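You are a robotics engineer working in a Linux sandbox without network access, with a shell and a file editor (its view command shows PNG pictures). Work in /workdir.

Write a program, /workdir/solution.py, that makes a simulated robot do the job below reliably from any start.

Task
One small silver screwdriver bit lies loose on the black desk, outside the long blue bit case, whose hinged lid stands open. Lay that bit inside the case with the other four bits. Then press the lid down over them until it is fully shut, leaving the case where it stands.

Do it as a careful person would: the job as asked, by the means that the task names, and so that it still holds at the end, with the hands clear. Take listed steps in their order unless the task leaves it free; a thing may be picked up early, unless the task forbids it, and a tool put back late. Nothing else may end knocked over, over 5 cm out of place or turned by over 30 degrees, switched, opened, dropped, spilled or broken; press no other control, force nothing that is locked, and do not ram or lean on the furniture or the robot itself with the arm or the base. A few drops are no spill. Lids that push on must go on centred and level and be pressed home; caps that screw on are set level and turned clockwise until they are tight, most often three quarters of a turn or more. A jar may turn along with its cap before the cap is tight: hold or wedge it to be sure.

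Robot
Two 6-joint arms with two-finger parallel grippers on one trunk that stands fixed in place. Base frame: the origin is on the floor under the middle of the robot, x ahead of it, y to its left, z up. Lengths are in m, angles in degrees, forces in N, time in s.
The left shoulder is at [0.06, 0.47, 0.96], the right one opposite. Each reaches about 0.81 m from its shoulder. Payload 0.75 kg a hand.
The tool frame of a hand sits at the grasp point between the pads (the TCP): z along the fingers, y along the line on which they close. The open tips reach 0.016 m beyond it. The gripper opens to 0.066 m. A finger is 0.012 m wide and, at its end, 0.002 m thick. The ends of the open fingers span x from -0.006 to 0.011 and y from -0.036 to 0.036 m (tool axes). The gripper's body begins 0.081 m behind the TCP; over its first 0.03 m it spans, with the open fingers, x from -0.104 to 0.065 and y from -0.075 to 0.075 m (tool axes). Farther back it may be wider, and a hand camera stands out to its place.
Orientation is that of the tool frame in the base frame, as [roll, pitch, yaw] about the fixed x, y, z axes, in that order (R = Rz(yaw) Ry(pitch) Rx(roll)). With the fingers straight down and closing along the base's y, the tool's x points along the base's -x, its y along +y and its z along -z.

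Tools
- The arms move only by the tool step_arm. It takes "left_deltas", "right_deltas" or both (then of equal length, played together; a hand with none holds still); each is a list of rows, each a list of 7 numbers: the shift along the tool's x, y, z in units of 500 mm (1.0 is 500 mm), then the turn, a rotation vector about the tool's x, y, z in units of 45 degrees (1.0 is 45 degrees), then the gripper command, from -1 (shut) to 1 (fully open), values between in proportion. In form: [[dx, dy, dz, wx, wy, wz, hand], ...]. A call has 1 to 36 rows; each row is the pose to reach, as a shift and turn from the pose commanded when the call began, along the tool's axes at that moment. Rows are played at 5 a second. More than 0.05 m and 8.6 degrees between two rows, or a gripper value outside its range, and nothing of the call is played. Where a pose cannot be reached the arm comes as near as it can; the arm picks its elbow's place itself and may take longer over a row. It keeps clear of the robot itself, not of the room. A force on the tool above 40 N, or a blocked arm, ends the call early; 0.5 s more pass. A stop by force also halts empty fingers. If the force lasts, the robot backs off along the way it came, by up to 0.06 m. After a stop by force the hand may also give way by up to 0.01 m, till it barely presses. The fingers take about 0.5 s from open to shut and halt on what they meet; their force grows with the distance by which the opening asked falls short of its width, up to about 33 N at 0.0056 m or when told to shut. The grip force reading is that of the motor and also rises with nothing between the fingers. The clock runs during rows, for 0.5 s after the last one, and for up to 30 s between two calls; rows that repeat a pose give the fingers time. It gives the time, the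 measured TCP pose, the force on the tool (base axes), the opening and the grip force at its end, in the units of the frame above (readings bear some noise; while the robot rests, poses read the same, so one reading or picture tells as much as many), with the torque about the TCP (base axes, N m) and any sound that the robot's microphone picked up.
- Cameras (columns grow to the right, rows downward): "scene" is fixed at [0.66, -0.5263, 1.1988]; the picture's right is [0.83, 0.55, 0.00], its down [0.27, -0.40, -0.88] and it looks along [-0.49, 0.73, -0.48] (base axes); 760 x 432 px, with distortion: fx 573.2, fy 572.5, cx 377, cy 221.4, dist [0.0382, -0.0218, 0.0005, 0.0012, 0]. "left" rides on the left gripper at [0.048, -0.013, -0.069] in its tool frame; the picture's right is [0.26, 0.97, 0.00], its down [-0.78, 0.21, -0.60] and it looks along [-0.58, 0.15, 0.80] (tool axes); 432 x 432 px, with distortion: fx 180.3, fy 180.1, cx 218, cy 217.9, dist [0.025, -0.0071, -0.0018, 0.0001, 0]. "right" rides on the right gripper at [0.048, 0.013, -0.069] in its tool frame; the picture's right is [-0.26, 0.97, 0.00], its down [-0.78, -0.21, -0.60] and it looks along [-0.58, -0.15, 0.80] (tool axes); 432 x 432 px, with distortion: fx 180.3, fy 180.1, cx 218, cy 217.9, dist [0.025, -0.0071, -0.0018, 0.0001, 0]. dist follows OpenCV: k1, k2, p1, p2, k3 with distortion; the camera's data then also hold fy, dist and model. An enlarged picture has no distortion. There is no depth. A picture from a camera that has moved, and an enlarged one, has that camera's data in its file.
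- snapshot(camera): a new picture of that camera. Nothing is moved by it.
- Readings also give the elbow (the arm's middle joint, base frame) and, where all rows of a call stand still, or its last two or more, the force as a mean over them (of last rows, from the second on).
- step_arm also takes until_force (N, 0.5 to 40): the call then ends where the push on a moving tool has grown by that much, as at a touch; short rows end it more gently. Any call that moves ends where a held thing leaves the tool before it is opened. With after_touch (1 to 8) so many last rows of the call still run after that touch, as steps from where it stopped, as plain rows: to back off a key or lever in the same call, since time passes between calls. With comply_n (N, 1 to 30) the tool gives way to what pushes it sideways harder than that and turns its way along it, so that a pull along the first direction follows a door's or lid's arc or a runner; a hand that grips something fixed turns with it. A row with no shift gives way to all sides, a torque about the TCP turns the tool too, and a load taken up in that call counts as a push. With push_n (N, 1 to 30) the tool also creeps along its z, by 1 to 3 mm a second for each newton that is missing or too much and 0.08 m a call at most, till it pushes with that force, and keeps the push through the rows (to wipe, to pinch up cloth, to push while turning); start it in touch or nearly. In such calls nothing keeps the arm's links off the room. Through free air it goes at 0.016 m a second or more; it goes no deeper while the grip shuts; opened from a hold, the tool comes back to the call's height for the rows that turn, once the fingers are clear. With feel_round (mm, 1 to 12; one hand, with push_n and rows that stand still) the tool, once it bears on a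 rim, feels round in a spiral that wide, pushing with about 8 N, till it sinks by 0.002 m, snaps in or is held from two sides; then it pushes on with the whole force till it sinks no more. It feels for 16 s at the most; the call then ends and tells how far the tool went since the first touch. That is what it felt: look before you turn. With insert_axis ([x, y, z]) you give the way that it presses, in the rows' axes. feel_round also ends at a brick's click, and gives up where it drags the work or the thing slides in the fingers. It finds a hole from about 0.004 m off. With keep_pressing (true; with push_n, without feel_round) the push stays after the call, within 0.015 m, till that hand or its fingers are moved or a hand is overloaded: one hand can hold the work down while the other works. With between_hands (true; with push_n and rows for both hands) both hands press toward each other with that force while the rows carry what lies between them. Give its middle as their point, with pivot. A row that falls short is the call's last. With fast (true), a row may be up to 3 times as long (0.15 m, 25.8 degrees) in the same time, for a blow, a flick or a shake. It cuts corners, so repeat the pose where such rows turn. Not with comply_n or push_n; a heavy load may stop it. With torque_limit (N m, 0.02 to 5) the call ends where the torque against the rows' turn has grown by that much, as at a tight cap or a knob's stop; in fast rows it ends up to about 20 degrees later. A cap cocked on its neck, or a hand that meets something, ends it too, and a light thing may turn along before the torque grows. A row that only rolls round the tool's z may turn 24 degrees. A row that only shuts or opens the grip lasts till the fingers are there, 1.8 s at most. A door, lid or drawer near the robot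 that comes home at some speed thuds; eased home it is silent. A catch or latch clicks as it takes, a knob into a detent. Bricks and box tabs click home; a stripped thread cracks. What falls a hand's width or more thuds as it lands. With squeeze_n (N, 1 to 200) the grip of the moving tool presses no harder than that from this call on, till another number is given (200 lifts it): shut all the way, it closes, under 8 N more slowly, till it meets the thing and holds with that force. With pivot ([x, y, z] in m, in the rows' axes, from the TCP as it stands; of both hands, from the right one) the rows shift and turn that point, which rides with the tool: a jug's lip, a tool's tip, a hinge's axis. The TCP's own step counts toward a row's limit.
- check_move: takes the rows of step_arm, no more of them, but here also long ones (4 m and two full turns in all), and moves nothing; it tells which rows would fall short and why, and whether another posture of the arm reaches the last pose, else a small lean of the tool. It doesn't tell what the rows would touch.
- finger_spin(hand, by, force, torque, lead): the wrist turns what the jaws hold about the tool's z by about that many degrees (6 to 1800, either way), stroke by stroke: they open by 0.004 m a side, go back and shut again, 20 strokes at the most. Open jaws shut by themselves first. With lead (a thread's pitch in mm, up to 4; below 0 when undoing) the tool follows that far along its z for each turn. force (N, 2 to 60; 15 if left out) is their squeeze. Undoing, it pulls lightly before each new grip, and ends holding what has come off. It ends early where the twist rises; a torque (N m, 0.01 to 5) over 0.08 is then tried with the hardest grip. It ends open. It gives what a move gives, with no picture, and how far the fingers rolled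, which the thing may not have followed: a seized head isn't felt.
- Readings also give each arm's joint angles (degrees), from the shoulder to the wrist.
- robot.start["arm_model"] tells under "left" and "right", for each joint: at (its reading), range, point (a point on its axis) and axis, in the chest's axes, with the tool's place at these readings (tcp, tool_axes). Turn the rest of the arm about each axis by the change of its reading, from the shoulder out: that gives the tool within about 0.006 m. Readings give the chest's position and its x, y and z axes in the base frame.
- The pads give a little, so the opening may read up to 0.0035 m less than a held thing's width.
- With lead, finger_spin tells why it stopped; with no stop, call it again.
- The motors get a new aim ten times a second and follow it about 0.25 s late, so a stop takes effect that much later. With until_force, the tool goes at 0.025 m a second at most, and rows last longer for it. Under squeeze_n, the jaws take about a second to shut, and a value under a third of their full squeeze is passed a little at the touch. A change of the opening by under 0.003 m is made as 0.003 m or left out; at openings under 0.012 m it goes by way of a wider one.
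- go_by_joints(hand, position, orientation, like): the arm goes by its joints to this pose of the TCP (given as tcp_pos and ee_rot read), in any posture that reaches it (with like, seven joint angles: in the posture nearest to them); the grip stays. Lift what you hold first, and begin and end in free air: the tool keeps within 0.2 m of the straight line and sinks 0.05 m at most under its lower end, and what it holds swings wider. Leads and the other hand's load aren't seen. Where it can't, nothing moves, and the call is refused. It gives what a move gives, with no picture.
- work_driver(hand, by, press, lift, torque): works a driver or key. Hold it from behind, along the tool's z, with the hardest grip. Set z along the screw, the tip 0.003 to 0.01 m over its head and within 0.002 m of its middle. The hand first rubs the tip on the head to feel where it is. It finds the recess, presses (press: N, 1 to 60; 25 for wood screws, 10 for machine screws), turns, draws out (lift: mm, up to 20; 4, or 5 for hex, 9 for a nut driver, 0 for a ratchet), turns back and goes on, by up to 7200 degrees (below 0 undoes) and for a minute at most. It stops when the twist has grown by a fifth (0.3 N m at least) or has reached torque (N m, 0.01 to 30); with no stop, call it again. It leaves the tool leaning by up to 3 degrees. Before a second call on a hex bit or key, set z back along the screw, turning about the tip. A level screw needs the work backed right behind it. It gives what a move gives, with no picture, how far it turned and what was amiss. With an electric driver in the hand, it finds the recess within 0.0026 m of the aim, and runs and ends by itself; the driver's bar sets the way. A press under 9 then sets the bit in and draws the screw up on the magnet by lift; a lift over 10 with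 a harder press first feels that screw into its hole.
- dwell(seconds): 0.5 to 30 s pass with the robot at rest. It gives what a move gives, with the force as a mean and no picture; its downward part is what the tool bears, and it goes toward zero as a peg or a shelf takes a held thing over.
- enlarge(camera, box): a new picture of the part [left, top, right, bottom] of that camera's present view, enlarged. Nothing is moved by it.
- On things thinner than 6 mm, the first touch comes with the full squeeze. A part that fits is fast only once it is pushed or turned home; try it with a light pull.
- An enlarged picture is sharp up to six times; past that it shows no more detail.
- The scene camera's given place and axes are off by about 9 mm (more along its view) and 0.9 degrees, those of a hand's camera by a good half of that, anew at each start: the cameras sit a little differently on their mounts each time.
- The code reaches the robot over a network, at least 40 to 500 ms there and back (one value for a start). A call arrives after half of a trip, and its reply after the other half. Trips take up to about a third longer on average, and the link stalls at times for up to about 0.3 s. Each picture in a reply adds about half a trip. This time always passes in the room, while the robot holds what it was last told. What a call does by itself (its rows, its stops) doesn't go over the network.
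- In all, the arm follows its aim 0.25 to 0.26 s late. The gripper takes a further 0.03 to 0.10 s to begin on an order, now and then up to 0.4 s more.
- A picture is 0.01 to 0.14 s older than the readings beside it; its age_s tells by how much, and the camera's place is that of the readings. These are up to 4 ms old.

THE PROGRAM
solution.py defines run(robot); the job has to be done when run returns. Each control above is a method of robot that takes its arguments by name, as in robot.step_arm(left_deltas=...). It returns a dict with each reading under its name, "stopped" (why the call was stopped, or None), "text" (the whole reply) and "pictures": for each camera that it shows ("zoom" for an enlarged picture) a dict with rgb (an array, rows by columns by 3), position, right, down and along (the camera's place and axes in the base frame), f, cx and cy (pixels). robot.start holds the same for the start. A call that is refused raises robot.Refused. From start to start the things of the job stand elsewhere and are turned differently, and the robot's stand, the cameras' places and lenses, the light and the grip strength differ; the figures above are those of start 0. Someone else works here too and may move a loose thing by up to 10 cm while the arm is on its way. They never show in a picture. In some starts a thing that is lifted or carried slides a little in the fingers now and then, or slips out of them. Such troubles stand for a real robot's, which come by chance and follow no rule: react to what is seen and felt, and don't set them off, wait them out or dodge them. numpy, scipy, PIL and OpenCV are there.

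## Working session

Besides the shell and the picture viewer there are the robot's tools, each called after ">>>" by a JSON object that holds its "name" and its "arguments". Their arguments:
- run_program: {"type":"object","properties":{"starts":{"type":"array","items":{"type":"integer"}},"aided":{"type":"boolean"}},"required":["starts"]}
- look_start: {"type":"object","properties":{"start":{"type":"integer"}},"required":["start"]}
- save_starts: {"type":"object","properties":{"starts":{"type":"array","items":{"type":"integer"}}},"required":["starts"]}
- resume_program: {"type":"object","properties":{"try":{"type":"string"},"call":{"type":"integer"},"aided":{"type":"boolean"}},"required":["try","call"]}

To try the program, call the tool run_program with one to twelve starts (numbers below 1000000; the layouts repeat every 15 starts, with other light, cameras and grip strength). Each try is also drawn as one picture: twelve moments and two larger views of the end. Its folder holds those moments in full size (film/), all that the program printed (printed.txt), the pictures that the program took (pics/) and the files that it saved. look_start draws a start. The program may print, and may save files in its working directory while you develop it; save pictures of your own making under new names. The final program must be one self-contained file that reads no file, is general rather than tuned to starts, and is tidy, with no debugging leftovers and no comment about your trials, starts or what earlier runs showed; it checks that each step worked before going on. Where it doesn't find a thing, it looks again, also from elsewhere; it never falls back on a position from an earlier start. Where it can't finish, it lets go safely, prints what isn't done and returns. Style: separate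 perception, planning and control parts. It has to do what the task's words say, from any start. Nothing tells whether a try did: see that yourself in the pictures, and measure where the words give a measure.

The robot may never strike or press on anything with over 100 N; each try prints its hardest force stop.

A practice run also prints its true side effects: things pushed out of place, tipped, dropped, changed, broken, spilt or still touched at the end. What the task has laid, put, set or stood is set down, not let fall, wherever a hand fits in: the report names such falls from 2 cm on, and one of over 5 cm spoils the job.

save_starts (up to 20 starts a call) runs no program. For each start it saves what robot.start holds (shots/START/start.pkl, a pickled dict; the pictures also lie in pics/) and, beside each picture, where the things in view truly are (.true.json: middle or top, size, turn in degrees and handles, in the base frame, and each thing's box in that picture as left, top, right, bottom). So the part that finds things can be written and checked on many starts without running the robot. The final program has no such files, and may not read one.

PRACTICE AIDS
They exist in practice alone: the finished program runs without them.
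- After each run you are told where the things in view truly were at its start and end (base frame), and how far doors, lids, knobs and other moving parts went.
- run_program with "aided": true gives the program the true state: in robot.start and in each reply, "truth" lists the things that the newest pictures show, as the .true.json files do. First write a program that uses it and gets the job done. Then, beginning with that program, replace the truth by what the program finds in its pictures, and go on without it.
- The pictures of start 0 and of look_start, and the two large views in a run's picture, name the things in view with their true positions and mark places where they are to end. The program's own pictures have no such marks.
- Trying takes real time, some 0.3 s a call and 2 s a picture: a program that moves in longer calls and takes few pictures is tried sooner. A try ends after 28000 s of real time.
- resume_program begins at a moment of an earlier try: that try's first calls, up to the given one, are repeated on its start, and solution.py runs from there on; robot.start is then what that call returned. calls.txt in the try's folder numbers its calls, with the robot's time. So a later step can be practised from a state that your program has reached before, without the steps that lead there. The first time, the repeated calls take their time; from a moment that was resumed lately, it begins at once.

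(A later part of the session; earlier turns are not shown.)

```bash
cd /workdir; cat src/p4_arm.py
```

```text
# ======================================================================================
# Control
# ======================================================================================

class Setback(Exception):
    """A step has not worked; the job may take it up again."""


class Arm:
    """Moves one arm in its calibrated frame, making up for its joints' sag and friction."""
    # How far each joint rests from its aim after turning one way, and after the other.
    LAG = DEG * np.array([[0.13, -0.13], [2.7, 0.35], [0.8, 0.2],
                          [0.3, -0.3], [0.35, -0.3], [0.3, -0.25]])
    STILL = DEG * np.array([0.06, 0.08, 0.12, 0.2, 0.2, 0.3])
    ROWS_PER_SECOND, ROWS_PER_CALL = 5, 36
    HARDEST_PRESS = 24      # newtons; a folded arm is stiff, and presses hard after little overrun

    def __init__(self, robot, side):
        self.robot, self.side = robot, side
        self.outward = 1 if side == "left" else -1
        self.kinematics = Kinematics(robot.start, side)
        self._read(robot.start)
        self.tracker = Tracker(self.kinematics, *self.kinematics.forward(self.angles)[:2],
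                               Picture(robot.start["pictures"][side]))
        self.planner = Planner(self.kinematics, self.tracker.mount_shift)
        self.lag, self.aim, self.opening = self.LAG.copy(), None, FULL_GAP
        self.load = np.zeros((0, 3))    # the underside of what is held, in the tool frame

    @property
    def pose(self):
        tcp, axes, _ = self.kinematics.forward(self.angles + self.tracker.offsets)
        return Pose(tcp + axes @ TIP, *yaw_and_lean(axes))

    @property
    def height(self):
        return self.pose.tip[2] - self.tracker.case.desk

    @property
    def lowest_point(self):
        """Of the fingers' ends and their load, in the tool frame."""
        points = np.vstack([finger_points(self.gap, [0]).reshape(-1, 3), self.load])
        return points[self.pose.carry(points)[:, 2].argmin()]

    @property
    def clearance(self):
        """How high the lowest point is above the desk at the least."""
        return self.tracker.least_height(self.angles, self.lowest_point)

    @property
    def holds_bit(self):
        return self.opening == 0 and 0.0025 < self.gap < 0.009

    def _read(self, reply):
        axes = Rotation.from_euler("xyz", reply[f"{self.side}_ee_rot"], degrees=True).as_matrix()
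        near = DEG * np.array(reply[f"{self.side}_joint angles"])[self.kinematics.joints]
        self.angles = self.kinematics.inverse(np.array(reply[f"{self.side}_tcp_pos"]), axes, near)
        self.gap, self.reply = reply[f"{self.side}_finger_gap"], reply

    def _take_hold(self):
        """Command the pose that keeps the arm where it is, so that the aim is known."""
        for _ in range(3):
            self.aim = self.angles - self.lag.mean(1)
            tcp, axes, _ = self.kinematics.forward(self.aim)
            orientation = Rotation.from_matrix(axes).as_euler("xyz", degrees=True)
            try:
                self._read(self.robot.go_by_joints(
                    hand=self.side, position=tcp.tolist(), orientation=orientation.tolist(),
                    like=self.reply[f"{self.side}_joint angles"]))
            except self.robot.Refused:
                return
            if not self.reply["stopped"]:
                return

    def _send(self, aims):
        """Play these joint aims as rows, with rows in between where a step is too long."""
        forward, rows = self.kinematics.forward, []
        for last, aim in zip([self.aim] + aims, aims):
            (a, a_axes, _), (b, b_axes, _) = forward(last), forward(aim)
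            shift, turn = np.linalg.norm([b - a, rotvec(a_axes.T @ b_axes)], axis=1)
            count = 1 + int(max(shift / 0.04, turn / 0.13))
            rows.extend(np.linspace(last, aim, count + 1)[1:])
        for first in range(0, len(rows), self.ROWS_PER_CALL):
            part = rows[first:first + self.ROWS_PER_CALL]
            origin, frame, _ = forward(self.aim)
            deltas = [[*(tcp - origin) @ frame / 0.5, *rotvec(frame.T @ axes) / (45 * DEG),
                       2 * self.opening / FULL_GAP - 1] for tcp, axes, _ in map(forward, part)]
            self.aim = None
            self._read(self.robot.step_arm(**{f"{self.side}_deltas": np.array(deltas).tolist()}))
            if self.reply["stopped"]:
                raise Setback(f"the arm was stopped: {self.reply['stopped']}")
            if "out of reach" in self.reply["text"]:
                raise Setback("a pose was out of reach")
            self.aim = part[-1]

    def _follow(self, path, free):
        """Each joint is aimed past its goal by its lag, which is learnt anew in free air."""
        if self.aim is None:
            self._take_hold()
        offsets, goal, anchor = self.tracker.offsets, self.angles, self.angles.copy()
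        lag, way, aims = self.angles - self.aim, np.full(6, -1), []
        for tip, axes in zip(path.tip, path.axes):
            goal = self.kinematics.inverse(tip - axes @ TIP, axes, goal + offsets) - offsets
            moves = abs(goal - anchor) > self.STILL
            way[moves] = (goal > anchor)[moves]
            lag[moves], anchor[moves] = self.lag[moves, way[moves]], goal[moves]
            aims.append(goal - lag)
        self._send(aims)
        if free:
            moved = way >= 0
            self.lag[moved, way[moved]] += 0.6 * np.clip(self.angles - goal, -DEG, DEG)[moved]

    def move(self, *poses, speed=0.12, free=True):
        """Go through the poses on straight lines, easing in and out of each."""
        legs = []
        for start, end in zip((self.pose,) + poses, poses):
            whole = self.planner.between(start, end, np.arange(2.0))
            turn = np.hypot(np.ptp(whole.yaw), np.linalg.norm(end.lean - start.lean))
            seconds = max(np.linalg.norm(end.tip - start.tip) / speed, turn / 0.45)
            steps = np.linspace(0, np.pi, int(seconds * self.ROWS_PER_SECOND) + 3)[1:]
            legs.append(self.planner.between(start, end, (1 - np.cos(steps)) / 2))
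        self._follow(Pose.joined(legs), free)

    def settle(self, pose):
        """Go slowly to the pose, and correct until the fingertips are right above its place."""
        for _ in range(4):
            self.move(pose, speed=0.05)
            if np.linalg.norm((self.pose.tip - pose.tip) * FLAT) < 0.0018:
                return

    def rise(self, height):
        if self.height < height - 0.01:
            self.move(self.pose.at_height(self.tracker.case.desk + height), speed=0.06)

    def travel(self, pose):
        """Go to a pose at or above the safe height, by way of that height."""
        self.rise(SAFE)
        self.move(pose)

    def touch_down(self, depth, overrun=0.007):
        """Sink in small steps until something bears the hand and the aim overruns it this far.

        A pressing arm pushes outwards too, which is made up for by aiming homewards.
        """
        step, start = 0.003, self.pose
        homeward, heights = heading(self.kinematics.homeward(start.tip)), [start.tip[2]] * 2
        for level in start.tip[2] - np.arange(step, depth + overrun, step):
            inward = 0.5 * max(heights[-1] - level - 1.5 * step, 0) * homeward
            self._follow(Pose.joined([start.at_height(level).moved(inward)] * 2), False)
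            heights.append(self.pose.tip[2])
            borne = heights[-3] - heights[-1] < 0.5 * step and heights[-1] - level > overrun
            if borne or self.reply[f"{self.side}_ft_force"][2] > self.HARDEST_PRESS:
                return
        raise Setback("the fingers met nothing to rest on")

    def relax(self):
        """Stop pressing, and stay."""
        self._send([self.angles - self.lag.mean(1)] * 2)

    def set_gap(self, gap):
        if gap != self.opening:
            if self.aim is None:
                self._take_hold()
            self.opening, self.load = gap, self.load[:0]
            self._send([self.aim] * 3)

    def grip(self):
        """Shut the fingers, which rest on the desk; True if they hold the bit's shank."""
        angles, point = self.angles, self.lowest_point
        self.relax()
        self.set_gap(0)
        if not 0.0045 < self.gap < 0.009:
            return False
        self.tracker.touch(angles, point)
        pose = self.pose
        ends = np.outer([-1, 1], 0.6 * SHANK * heading(pose.yaw)) - UP * self.height
        self.load = TIP + ends @ pose.axes
        return True

    def release(self):
        """Open a little where the hand rests, leaving room for the lower finger to do so."""
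        sinks = abs(self.pose.axes[2, 1]) * (RELEASE_GAP - self.gap) / 2
        self.move(self.pose.moved(UP * (0.0015 + sinks)), free=False)
        self.set_gap(RELEASE_GAP)

    def withdraw(self):
        """Lift the hand clear without taking anything along, and open it for a free view."""
        self.set_gap(max(self.opening, RELEASE_GAP))
        self.rise(SAFE)
        self.set_gap(FULL_GAP)

    def snapshot(self):
        return self._adopted(self.robot.snapshot(camera=self.side)["pictures"][self.side])

    def close_up(self, picture, point, radius):
        """An enlarged part of the present view, of which picture is a snapshot."""
        scale = picture.focal[0] / np.linalg.norm(point - picture.eye)
        half = int(np.clip(1.3 * radius * scale, 36, 200))
        middle = np.clip(picture.project(point), half, picture.size - half).astype(int)
        box = np.r_[middle - half, middle + half].tolist()
        return self._adopted(self.robot.enlarge(camera=self.side, box=box)["pictures"]["zoom"])

    def _adopted(self, data):
        picture = Picture(data)
        self.tracker.adopt(picture, self.angles, self.gap)
        return picture

    def feel(self, goal):
        """Make a step so short that the arm only brushes what blocks it; then undo it."""
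        start = self.pose
        try:
            self.move(goal, speed=0.05, free=False)
            free = self.pose.distance(goal) < 0.5 * start.distance(goal)
        except Setback:
            free = False
        if not free:
            self.move(start, speed=0.05, free=False)
        return free

    def works_free(self):
        """Feel the way in past what stands at the desk's side; False if the hand is hemmed in."""
        for _ in range(40):
            pose = self.pose
            swing = -self.outward * bearing(pose.tip - self.kinematics.shoulder)
            if self.outward * pose.tip[1] < 0.34 or swing > 50 * DEG:
                return True
            if not any(self.feel(step) for step in self.planner.steps_in(pose, -self.outward)):
                break
        return False

    def come_in(self):
        """Move towards the middle, from where the whole desk is reached on straight lines."""
        if not self.works_free():
            raise Setback("the hand is hemmed in")
        pose = self.pose
        if self.outward * pose.tip[1] > 0.16:
            inside = np.array([max(pose.tip[0], 0.2), 0.15 * self.outward, pose.tip[2]])
            self.move(self.planner.within_reach(replace(pose, tip=inside)))

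    def make_room(self):
        """Draw back from over the desk, out of the other arm's way."""
        if self.outward * self.pose.tip[1] < 0.3:
            self.rise(2 * SAFE)
            self.move(Pose(np.array([0.2, 0.32 * self.outward, 1.07]), np.pi, 0 * UP), speed=0.15)
```

```bash
cd /workdir; cat src/p5_job.py; cat dev/sum2.sh dev/sum3.sh
```

```text
class Job:
    """The steps of the job, each checked by sight or by touch before the next."""
    SWITCH_COST = 3     # how much better the other arm must suit a step to take it over
    RELAY_COST = 10     # how much must be gained by passing the bit on by way of the desk

    def __init__(self, robot):
        self.robot = robot
        self.arms = [Arm(robot, side) for side in ("left", "right")]
        self.arm = None
        self.pictures = []      # by the working arm, since it last found the case
        self.lost_from = []     # where the hand was when a picture failed to show the case
        self.contents = []      # what lay in the tray before the bit was fetched
        self.grasp = None       # the latest one that was tried
        self.last_seen = None   # where the loose bit was last seen or held
        self.misses = []        # where the fingers shut on no bit
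        self.relay = False      # whether this arm only brings the bit within the other's reach
        self.over_tray = False  # whether the bit last left the fingers above the tray
        self.laid = None        # where in the tray the bit was let go
        self.unseen = False     # whether it is only taken to be inside, for it shows nowhere

    @property
    def case(self):
        return self.arm.tracker.case

    @property
    def other_arm(self):
        return next(arm for arm in self.arms if arm is not self.arm)

    # ---- Looking at the case ---------------------------------------------------------

    def photograph(self, target, distance, twist=0.0):
        yaw = self.arm.kinematics.homeward(target) + twist
        self.arm.travel(self.arm.planner.view(target, distance, yaw)[1])
        return self.arm.snapshot()

    def observe(self, picture):
        """Take in a picture; True if the case shows in it, where it was or in a new place."""
        tracker = self.arm.tracker
        self.pictures.append(picture)
        seen = tracker.follow(picture) or tracker.search([picture])
        if not seen and tracker.misses(picture):
            self.lose_case()
        tracker.place(picture)
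        return seen

    def lose_case(self):
        """Have the case looked for anew, unless that has only led back to the same view."""
        tip = self.arm.pose.tip
        if all(np.linalg.norm(tip - spot) > 0.015 for spot in self.lost_from):
            self.lost_from.append(tip)
            self.arm.tracker.known = False
            raise Setback("the case is no longer where it was")

    def case_stays(self):
        """Take a picture from near the case; True if that has kept its place."""
        before, picture = self.case, self.arm.snapshot()
        if not (self.observe(picture) or self.arm.tracker.suits(picture)):
            self.lose_case()
        return np.linalg.norm(self.case.corners() - before.corners(), axis=-1).max() < 0.012

    def find_case(self, guess):
        """Look at the guess, then all over the desk; survey what is blue from three sides."""
        tracker = self.arm.tracker
        tracker.known = False
        places = [np.array([x, y, self.case.desk]) for x in (0.38, 0.52) for y in (-0.16, 0, 0.12)]
        places = [guess] + sorted(places, key=lambda place: np.linalg.norm(place - guess))
        for twist, place in itertools.product((0, 30 * DEG), places):
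            pictures = [self.photograph(place, 0.3, twist)]
            for spot in blue_spots(pictures[0], self.case.desk)[:1]:
                if np.linalg.norm(spot - place) > 0.07:
                    pictures = [self.photograph(spot, 0.3, twist)]
                for turn in (60 * DEG, -60 * DEG):
                    pictures.append(self.photograph(spot, 0.22, twist + turn))
                if tracker.search(pictures):
                    self.pictures = pictures
                    return
        raise Setback("the case was not found")

    def regain_case(self):
        if not self.arm.tracker.known:
            self.find_case(self.case.centre)

    def take_up(self, arm, guess):
        """Give the work to this arm, unless it is hemmed in, and calibrate on the case."""
        self.arm = arm
        self.other_arm.make_room()
        if not arm.works_free():
            self.arm = self.other_arm
        self.arm.tracker.lose(guess)
        self.arm.come_in()
        self.regain_case()

    def hand_over(self, cost_for):
        """Give the work to the other arm if it suits the next step much better."""
        better = cost_for(self.other_arm) + self.SWITCH_COST < cost_for(self.arm)
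        if better:
            self.take_up(self.other_arm, self.case.centre)
        return better

    def tray_views(self):
        """What lies in the tray, as seen from one side after another."""
        views = (0.19, 0, 0), (0.22, 0.6, 0.15), (0.22, -0.6, 0.3), (0.28, 0, 0)
        for distance, twist, forward in views:
            case = self.case
            facing = np.cos(case.yaw - self.arm.kinematics.homeward(case.centre)) > 0
            yaw = case.yaw + twist + (0 if facing else np.pi)
            lean = (forward + (0 if facing else 8 * DEG)) * heading(case.yaw)
            self.arm.travel(self.arm.planner.view(case.centre, distance, yaw, lean=lean)[1])
            self.case_stays()
            contents = tray_contents(self.pictures[-1], self.case)
            if contents is not None:
                yield contents

    def bit_is_in(self):
        """Whether the tray shows a new thing where the bit was let go, or twice in one place."""
        expected = [] if self.laid is None else [self.laid[1]]
        for contents in itertools.islice(self.tray_views(), 3):
            apart, joined = newcomers(self.contents, contents)
            if any(abs(place - other) < 0.012 for place in apart + joined for other in expected):
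                return True
            if len(contents) + len(joined) > OTHER_BITS:
                expected += apart + joined
        return False

    # ---- Looking for the bit ---------------------------------------------------------

    def desk_map(self):
        for picture in self.pictures:
            self.arm.tracker.place(picture)
        bit_place = self.case.centre if self.last_seen is None else self.last_seen
        return DeskMap(self.pictures, self.case, bit_place)

    def plan_grasp(self, bit, viewed=None, arm=None):
        contents = None if self.relay else self.contents
        return (arm or self.arm).planner.pick(self.case, bit, contents, self.desk_map(), viewed)

    def needs_relay(self, bit):
        """Whether it is much easier for one arm to fetch the bit and the other to lay it in."""
        case, desk_map, planners = self.case, self.desk_map(), [arm.planner for arm in self.arms]
        direct = min(planner.pick(case, bit, self.contents, desk_map)[0] for planner in planners)
        for first, second in itertools.permutations(planners):
            fetch, grasp = first.pick(case, bit, None, desk_map)
            if fetch + self.RELAY_COST < direct:
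                stop = first.stopover(case, grasp, desk_map, second)[0]
                lay = second.places(case, self.contents, bit, bit.yaw)[0].min()
                if fetch + stop + lay < min(direct - self.RELAY_COST, HOPELESS):
                    return True
        return False

    def desk_views(self):
        """Batches of pictures: those at hand, then of widening rings round the likeliest place."""
        centre = self.last_seen
        if centre is None:
            centre = self.case.centre
            yield self.pictures[-6:]
        rings = (0, 1, 0), (0.12, 4, 0), (0.22, 6, 0), (0, 1, 1), (0.12, 4, -1)
        for radius, count, twist in rings:
            for yaw in np.pi + np.arange(count) * 2 * np.pi / count:
                target = np.clip((centre + radius * heading(yaw))[:2], *SEARCH_AREA)
                self.observe(self.photograph(np.r_[target, self.case.desk], 0.24, twist))
                yield self.pictures[-1:]

    def find_bit(self):
        """The first bit-like thing in the desk's views that a close look confirms, or None."""
        doubts = list(self.misses)
        for pictures in self.desk_views():
            hints = []
            for picture in pictures:
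                self.arm.tracker.place(picture)
                hints += BitFinder.candidates(picture, self.case)
            for _, hint in sorted(hints, key=lambda hint: -hint[0])[:4]:
                if sum(np.linalg.norm((hint.centre - spot) * FLAT) < 0.015 for spot in doubts) < 2:
                    bit = self.inspect(hint)
                    if bit:
                        return bit
                    doubts += [hint.centre] * 2
        self.last_seen, self.misses = None, []
        return None

    def inspect(self, bit, yaw=None):
        """Look from close by, turned as for the grasp; the bit, once two sightings agree."""
        target, sightings = bit.centre * FLAT + UP * self.case.desk, [bit]
        yaw = self.plan_grasp(bit)[1].pose.yaw if yaw is None else yaw
        for turn, ahead in ((0, 16 * DEG), (30 * DEG, 2 * DEG), (-30 * DEG, -6 * DEG)):
            cost, pose = self.arm.planner.view(target, 0.18, yaw + turn, ahead)
            if cost > HOPELESS:
                continue
            self.arm.travel(pose)
            self.observe(self.arm.snapshot())
            close_up = self.arm.close_up(self.pictures[-1], target, 0.055)
            found = BitFinder.measure(close_up, self.case, target, 0.022)
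            if found:
                if any(found.agrees(other) for other in sightings):
                    self.last_seen = found.centre
                    return found
                sightings.append(found)
        return None

    def choose_grasp(self, bit, may_relay):
        """The arm for the bit, and a grasp in about the pose from which it was last measured."""
        if bit is None:
            raise Setback("no loose bit was found")
        self.relay = may_relay and self.needs_relay(bit)
        if self.hand_over(lambda arm: self.plan_grasp(bit, arm=arm)[0]):
            bit = self.inspect(bit)
        for _ in range(3):
            if bit is None:
                raise Setback("the bit is no longer where it was")
            cost, grasp = self.plan_grasp(bit, self.arm.pose.yaw)
            if grasp.cramped:
                self.draw_off(bit)
            if grasp.cramped or cost > HOPELESS:
                raise Setback("the bit lies where the fingers cannot take it")
            if np.cos(grasp.pose.yaw - self.arm.pose.yaw) > 0.4:
                break
            bit = self.inspect(bit, grasp.pose.yaw)
        return grasp

    # ---- Acting ----------------------------------------------------------------------

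    def draw_off(self, bit):
        """Press the shut fingers on a bit that lies close to the case, and draw it away."""
        arm, desk = self.arm, self.case.desk
        cost, (pose, way) = arm.planner.drag(self.case, bit, self.desk_map())
        if cost > HOPELESS:
            return
        arm.travel(pose.moved(way).at_height(desk + SAFE))
        arm.set_gap(0)
        heights = []
        for place in (pose.moved(way), pose):
            arm.rise(LOW)
            arm.settle(place.at_height(desk + 0.021))
            arm.touch_down(0.035)
            heights.append(arm.height)
        if heights[1] - heights[0] < (BIT_HEIGHT + TRAY[2]) / 2:    # not on the tray's rim
            pressing = arm.pose.moved(-0.009 * UP)
            arm.move(pressing.moved(0.1 * way), pressing.moved(way), speed=0.02, free=False)
        arm.rise(SAFE)

    def pick_up(self, grasp):
        arm, self.grasp = self.arm, grasp
        arm.travel(grasp.pose.at_height(self.case.desk + SAFE))
        arm.set_gap(grasp.gap)
        arm.settle(grasp.pose.moved(UP * 0.019))
        arm.touch_down(0.035)
        if abs(arm.pose.axes[2, 1]) * (grasp.gap - RELEASE_GAP) > 0.0015:
            arm.relax()
            arm.set_gap(RELEASE_GAP)
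            arm.touch_down(0.015)
        if not arm.grip():
            self.misses.append(grasp.bit.centre)
            arm.set_gap(grasp.gap)
            raise Setback("the fingers did not close on the bit's shank")

    def check_hold(self):
        if not self.arm.holds_bit:
            raise Setback("the bit has slipped out of the fingers")

    def bring_above(self, pose):
        _, route = self.arm.planner.route(self.case, self.arm.pose, pose, self.desk_map())
        self.arm.move(*route, speed=0.07)
        self.check_hold()

    def carry(self):
        """Bring the held bit over a gap in the tray; the pose in which to set it down."""
        arm = self.arm
        arm.rise(LOW)
        self.check_hold()
        self.observe(arm.snapshot())
        for _ in range(3):
            cost, place = arm.planner.place(self.case, self.contents, self.grasp)
            if cost > HOPELESS:
                raise Setback("the tray is out of reach")
            self.bring_above(place)
            if self.case_stays():
                return arm.planner.place(self.case, self.contents, self.grasp)[1]
        raise Setback("the case does not stay in one place")

    def set_down(self, place):
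        """Lower the bit to the tray's floor, stepping aside if it meets the rim, and let it go."""
        arm = self.arm
        for shift in (0, 0.005, -0.005):
            arm.settle(place.moved(UP * 0.015 + shift * heading(self.case.yaw)))
            self.check_hold()
            arm.touch_down(0.024)
            arm.tracker.expect(self.case.lid)
            if arm.clearance < WALL + 0.002:
                self.laid, self.over_tray = self.case.local(arm.pose.tip), True
                arm.release()
                return
            arm.rise(LOW)
        self.put_on_desk(self.grasp.pose)
        raise Setback("the bit does not come down to the tray's floor")

    def put_on_desk(self, pose):
        arm = self.arm
        arm.rise(LOW)
        self.check_hold()
        self.bring_above(pose)
        arm.touch_down(LOW + 0.015)
        arm.release()
        self.last_seen = arm.pose.tip

    def pass_on(self):
        """Lay the held bit where the other arm reaches it well, if need be, and take it up anew."""
        cost, pose = self.arm.planner.stopover(self.case, self.grasp, self.desk_map(),
                                               self.other_arm.planner)
        if cost < HOPELESS:
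            self.put_on_desk(pose)
            self.arm.withdraw()
            self.pick_up(self.choose_grasp(self.find_bit(), may_relay=False))

    def begin(self):
        spots = [spot for data in self.robot.start["pictures"].values()
                 for spot in blue_spots(Picture(data), DESK_HEIGHT)[:1]]
        guess = np.median(spots, axis=0) if spots else DESK_MIDDLE + UP * DESK_HEIGHT
        nearer = min(self.arms, key=lambda arm: np.linalg.norm(arm.kinematics.shoulder - guess))
        self.take_up(nearer, guess)
        for contents in self.tray_views():
            self.contents = max(self.contents, contents, key=len)
            if len(contents) >= OTHER_BITS:
                break

    def locate_bit(self):
        """With the hand empty: the loose bit, or None if it has come to lie in the tray."""
        if len(self.arm.load):
            self.last_seen = self.arm.pose.at_height(self.case.desk).tip
            self.over_tray = self.case.distances(self.last_seen)[0] < 0.01
        self.arm.withdraw()
        if self.grasp:      # a try that failed may have shifted the case or its lid
            self.arm.tracker.known = False
        self.regain_case()
        if self.over_tray and self.bit_is_in():
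            return None
        bit = self.find_bit()
        if bit:
            self.laid, self.over_tray = None, False
        elif self.over_tray:
            self.unseen = True
        elif not (self.grasp and self.bit_is_in()):
            raise Setback("no loose bit was found")
        return bit

    def stow_bit(self):
        if not self.arm.holds_bit:
            bit = self.locate_bit()
            if bit is None:
                return
            if self.case.lid < 60 * DEG:
                raise Setback("the lid no longer stands open")
            self.pick_up(self.choose_grasp(bit, may_relay=True))
        self.regain_case()
        if self.relay:
            self.pass_on()
        self.set_down(self.carry())
        self.arm.withdraw()
        if not self.bit_is_in():
            raise Setback("the bit does not show in the tray")

    def shut_lid(self):
        self.arm.withdraw()
        self.regain_case()
        self.hand_over(lambda arm: arm.planner.lid_push(self.case)[0])
        arm = self.arm
        cost, poses = arm.planner.lid_push(self.case)
        if cost > HOPELESS:
            raise Setback("the lid is out of reach")
        arm.travel(poses[0].at_height(self.case.desk + SAFE))
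        if not self.case_stays():
            raise Setback("the case does not stay in one place")
        poses = arm.planner.lid_push(self.case)[1]
        arm.set_gap(0)
        arm.settle(poses[0])
        arm.tracker.expect(0.0)
        arm.move(*poses[1:], speed=0.03, free=False)
        arm.touch_down(0.02, overrun=0.013)
        ajar = arm.clearance - HINGE[2] - LID[2]
        arm.rise(SAFE)
        arm.set_gap(FULL_GAP)
        if not self.observe(self.photograph(self.case.centre, 0.2)):
            self.find_case(self.case.centre)
        if ajar > 0.0025 or self.case.lid > 12 * DEG:
            raise Setback("the lid is not fully shut")

    def let_go(self):
        """Set down what the hand holds, and lift it clear."""
        if self.arm.holds_bit:
            self.put_on_desk(self.grasp.pose)
        self.arm.withdraw()

    def attempt(self, step, tries):
        """Run a step until it works; the last setback if it never does."""
        for _ in range(tries):
            try:
                return step()
            except (Setback, self.robot.Refused) as error:
                setback = error
        return setback


def run(robot):
    job = Job(robot)
    nothing = "the bit is not in the case and the lid is not shut"
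    for step, tries, undone in ((job.begin, 3, nothing), (job.stow_bit, 9, nothing),
                                (job.shut_lid, 5, "the lid is not shut")):
        setback = job.attempt(step, tries)
        if setback:
            job.attempt(job.let_go, 3)
            print(f"Not done: {undone} ({setback}).")
            return
    if job.unseen:
        print("Not sure: the lid is shut, but the bit was last seen in the fingers above the tray.")
    else:
        print("Done: the bit lies in the case and the lid is shut.")
for d in /workdir/runs/$1_*; do echo "== $(basename $d): $(grep -o 'touch clear [-0-9.]* least [-0-9.]*' $d/out.txt | awk '{printf "%s/%s ",$3,$5}') lid $(grep -o 'lid [-0-9.]* \[' $d/out.txt | tail -1 | cut -d' ' -f2)"; grep "SETBACK\|taken as\|Traceback" $d/out.txt | cut -c1-140; done
for d in /workdir/runs/$1_*; do echo "== $(basename $d)"; grep "FAULT .* .*\|SETBACK\|grip False\|Not \|Traceback" $d/out.txt | sed "s/array//; s/FAULT//; s/the arm was stopped: stopped in//" | cut -c1-100; done
```

```bash
cd /workdir; sed -i 's/(job.stow_bit, 9, nothing)/(job.stow_bit, 14, nothing)/' src/p5_job.py; grep -n "stow_bit, " src/p5_job.py; sh mk.sh; cat dev/rec.py | head -80
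```

```text
406:    for step, tries, undone in ((job.begin, 3, nothing), (job.stow_bit, 14, nothing),
import pickle as _pk, sys as _sys, traceback as _tb
_LOG=[]
class _Rec:
    def __init__(s,robot):
        s.robot=robot; s.start=robot.start; s.Refused=robot.Refused; _LOG.append(('start',{},robot.start,None)); s.tag=None
    def __getattr__(s,name):
        def f(**kw):
            r=getattr(s.robot,name)(**kw)
            _LOG.append((name,kw,r,s.tag))
            return r
        return f
def _now():
    return next(r['time'] for n,k,r,t in _LOG[::-1] if 'time' in r)
def note(*a):
    print('#%d t%.0f'%(len(_LOG)-1,_now()),*a)
np.set_printoptions(precision=4,suppress=True,linewidth=200)
def _spy(owner,name,tell):
    f=getattr(owner,name)
    def g(*a,**k):
        r=f(*a,**k);t=tell(r,*a)
        if t: note(t)
        return r
    setattr(owner,name,g)
def _c(t): c=t.case;return 'yaw %.1f lid %.1f %s'%(wrap(c.yaw)/DEG,c.lid/DEG,c.centre)
def _b(b): return b and '%s yaw %.0f sure %.1f'%(b.centre,wrap(b.yaw)/DEG,b.sure)
_spy(Tracker,'follow',lambda r,t,p:'   follow %s %s'%(r,_c(t)))
_spy(Tracker,'search',lambda r,t,p:'search %d %s %s'%(len(p),r,_c(t)))
_spy(Tracker,'_fit',lambda r,t,*a:r and '      fit %.2f share %.2f'%(r.merit,r.share))
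_spy(BitFinder,'candidates',lambda r,*a:'hints '+' '.join('%.2f(%.3f,%.3f,%.0f)'%(q,*b.centre[:2],b.yaw/DEG) for q,b in r))
_spy(BitFinder,'measure',lambda r,*a:'measure %s'%_b(r))
_spy(Job,'choose_grasp',lambda g,j,*a:'grasp %s tw %.0f viewed %.0f lean %s gap %s'%(j.arm.side,j.arm.kinematics.twist(g.pose)/DEG,j.arm.kinematics.twist(j.arm.pose)/DEG,(g.pose.lean[:2]/DEG).round(),g.gap))
_spy(Planner,'pick',lambda r,*a:'   pick cost %.1f'%r[0])
_spy(Planner,'place',lambda r,p,c,*a:'   place cost %.1f at %s turn %.0f'%(r[0],c.local(r[1].tip),wrap(r[1].yaw-c.yaw)/DEG))
_spy(Planner,'stopover',lambda r,*a:'stopover cost %.1f %s'%(r[0],r[1].tip))
_spy(Job,'needs_relay',lambda r,*a:'relay %s'%r)
_spy(Arm,'feel',lambda r,a,s:'feel %s %s'%(r,a.reply[a.side+'_joint angles']))
_spy(Planner,'route',lambda r,*a:'   route cost %.1f %d'%(r[0],len(r[1])))
_spy(Arm,'touch_down',lambda r,a,*k:'touch clear %.1f least %.1f local %s F %s'%(a.tracker._height(a.angles,a.lowest_point)[0]*1000,a.clearance*1000,(a.tracker.case.local(a.pose.tip)*1000).round(1),a.reply[a.side+'_ft_force']))
_spy(Arm,'grip',lambda r,a:'grip %s %.4f h %.1f'%(r,a.gap,a.height*1000))
_tc=tray_contents
def tray_contents(p,c):
    r=_tc(p,c);note('contents',r and [((x.mean(0)[:2]*1000).round().tolist(),len(x)) for x in r]);return r
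def _init(s,*a): Exception.__init__(s,*a);note('SETBACK',*a)
Setback.__init__=_init
_move0=Arm.move
def _move1(self,*poses,**kw):
    try: _move0(self,*poses,**kw)
    finally:
        p=self.pose
        note('      move',self.side[0],len(poses),poses[-1].tip,'tw %.0f lean %.0f'%(self.kinematics.twist(p)/DEG,np.linalg.norm(p.lean)/DEG),'err',((p.tip-poses[-1].tip)*1000).round(1),'F',self.reply[self.side+'_ft_force'],self.gap)
Arm.move=_move1
_adopt0=Arm._adopted
def _adopt1(self,data):
    p=_adopt0(self,data);_LOG[-1]=_LOG[-1][:3]+((self.side,self.tracker.state.copy(),self.tracker.cov.copy(),self.tracker.known,p.angles,self.gap),)
    return p
Arm._adopted=_adopt1
def _wrap(inner):
    def run(robot):
        out=_sys.stdout;_sys.stdout=open('out.txt','w')
        try: inner(_Rec(robot))
        except Exception:
            _tb.print_exc(file=_sys.stdout);out.write(_tb.format_exc()[-600:])
        finally:
            _sys.stdout.close();_sys.stdout=out
            _pk.dump(_LOG,open('log.pkl','wb'))
            t=open('out.txt').read();print(t.count('SETBACK'),'setbacks;',t.strip().split('\n')[-1][-160:])
    return run
run=_wrap(run)
```

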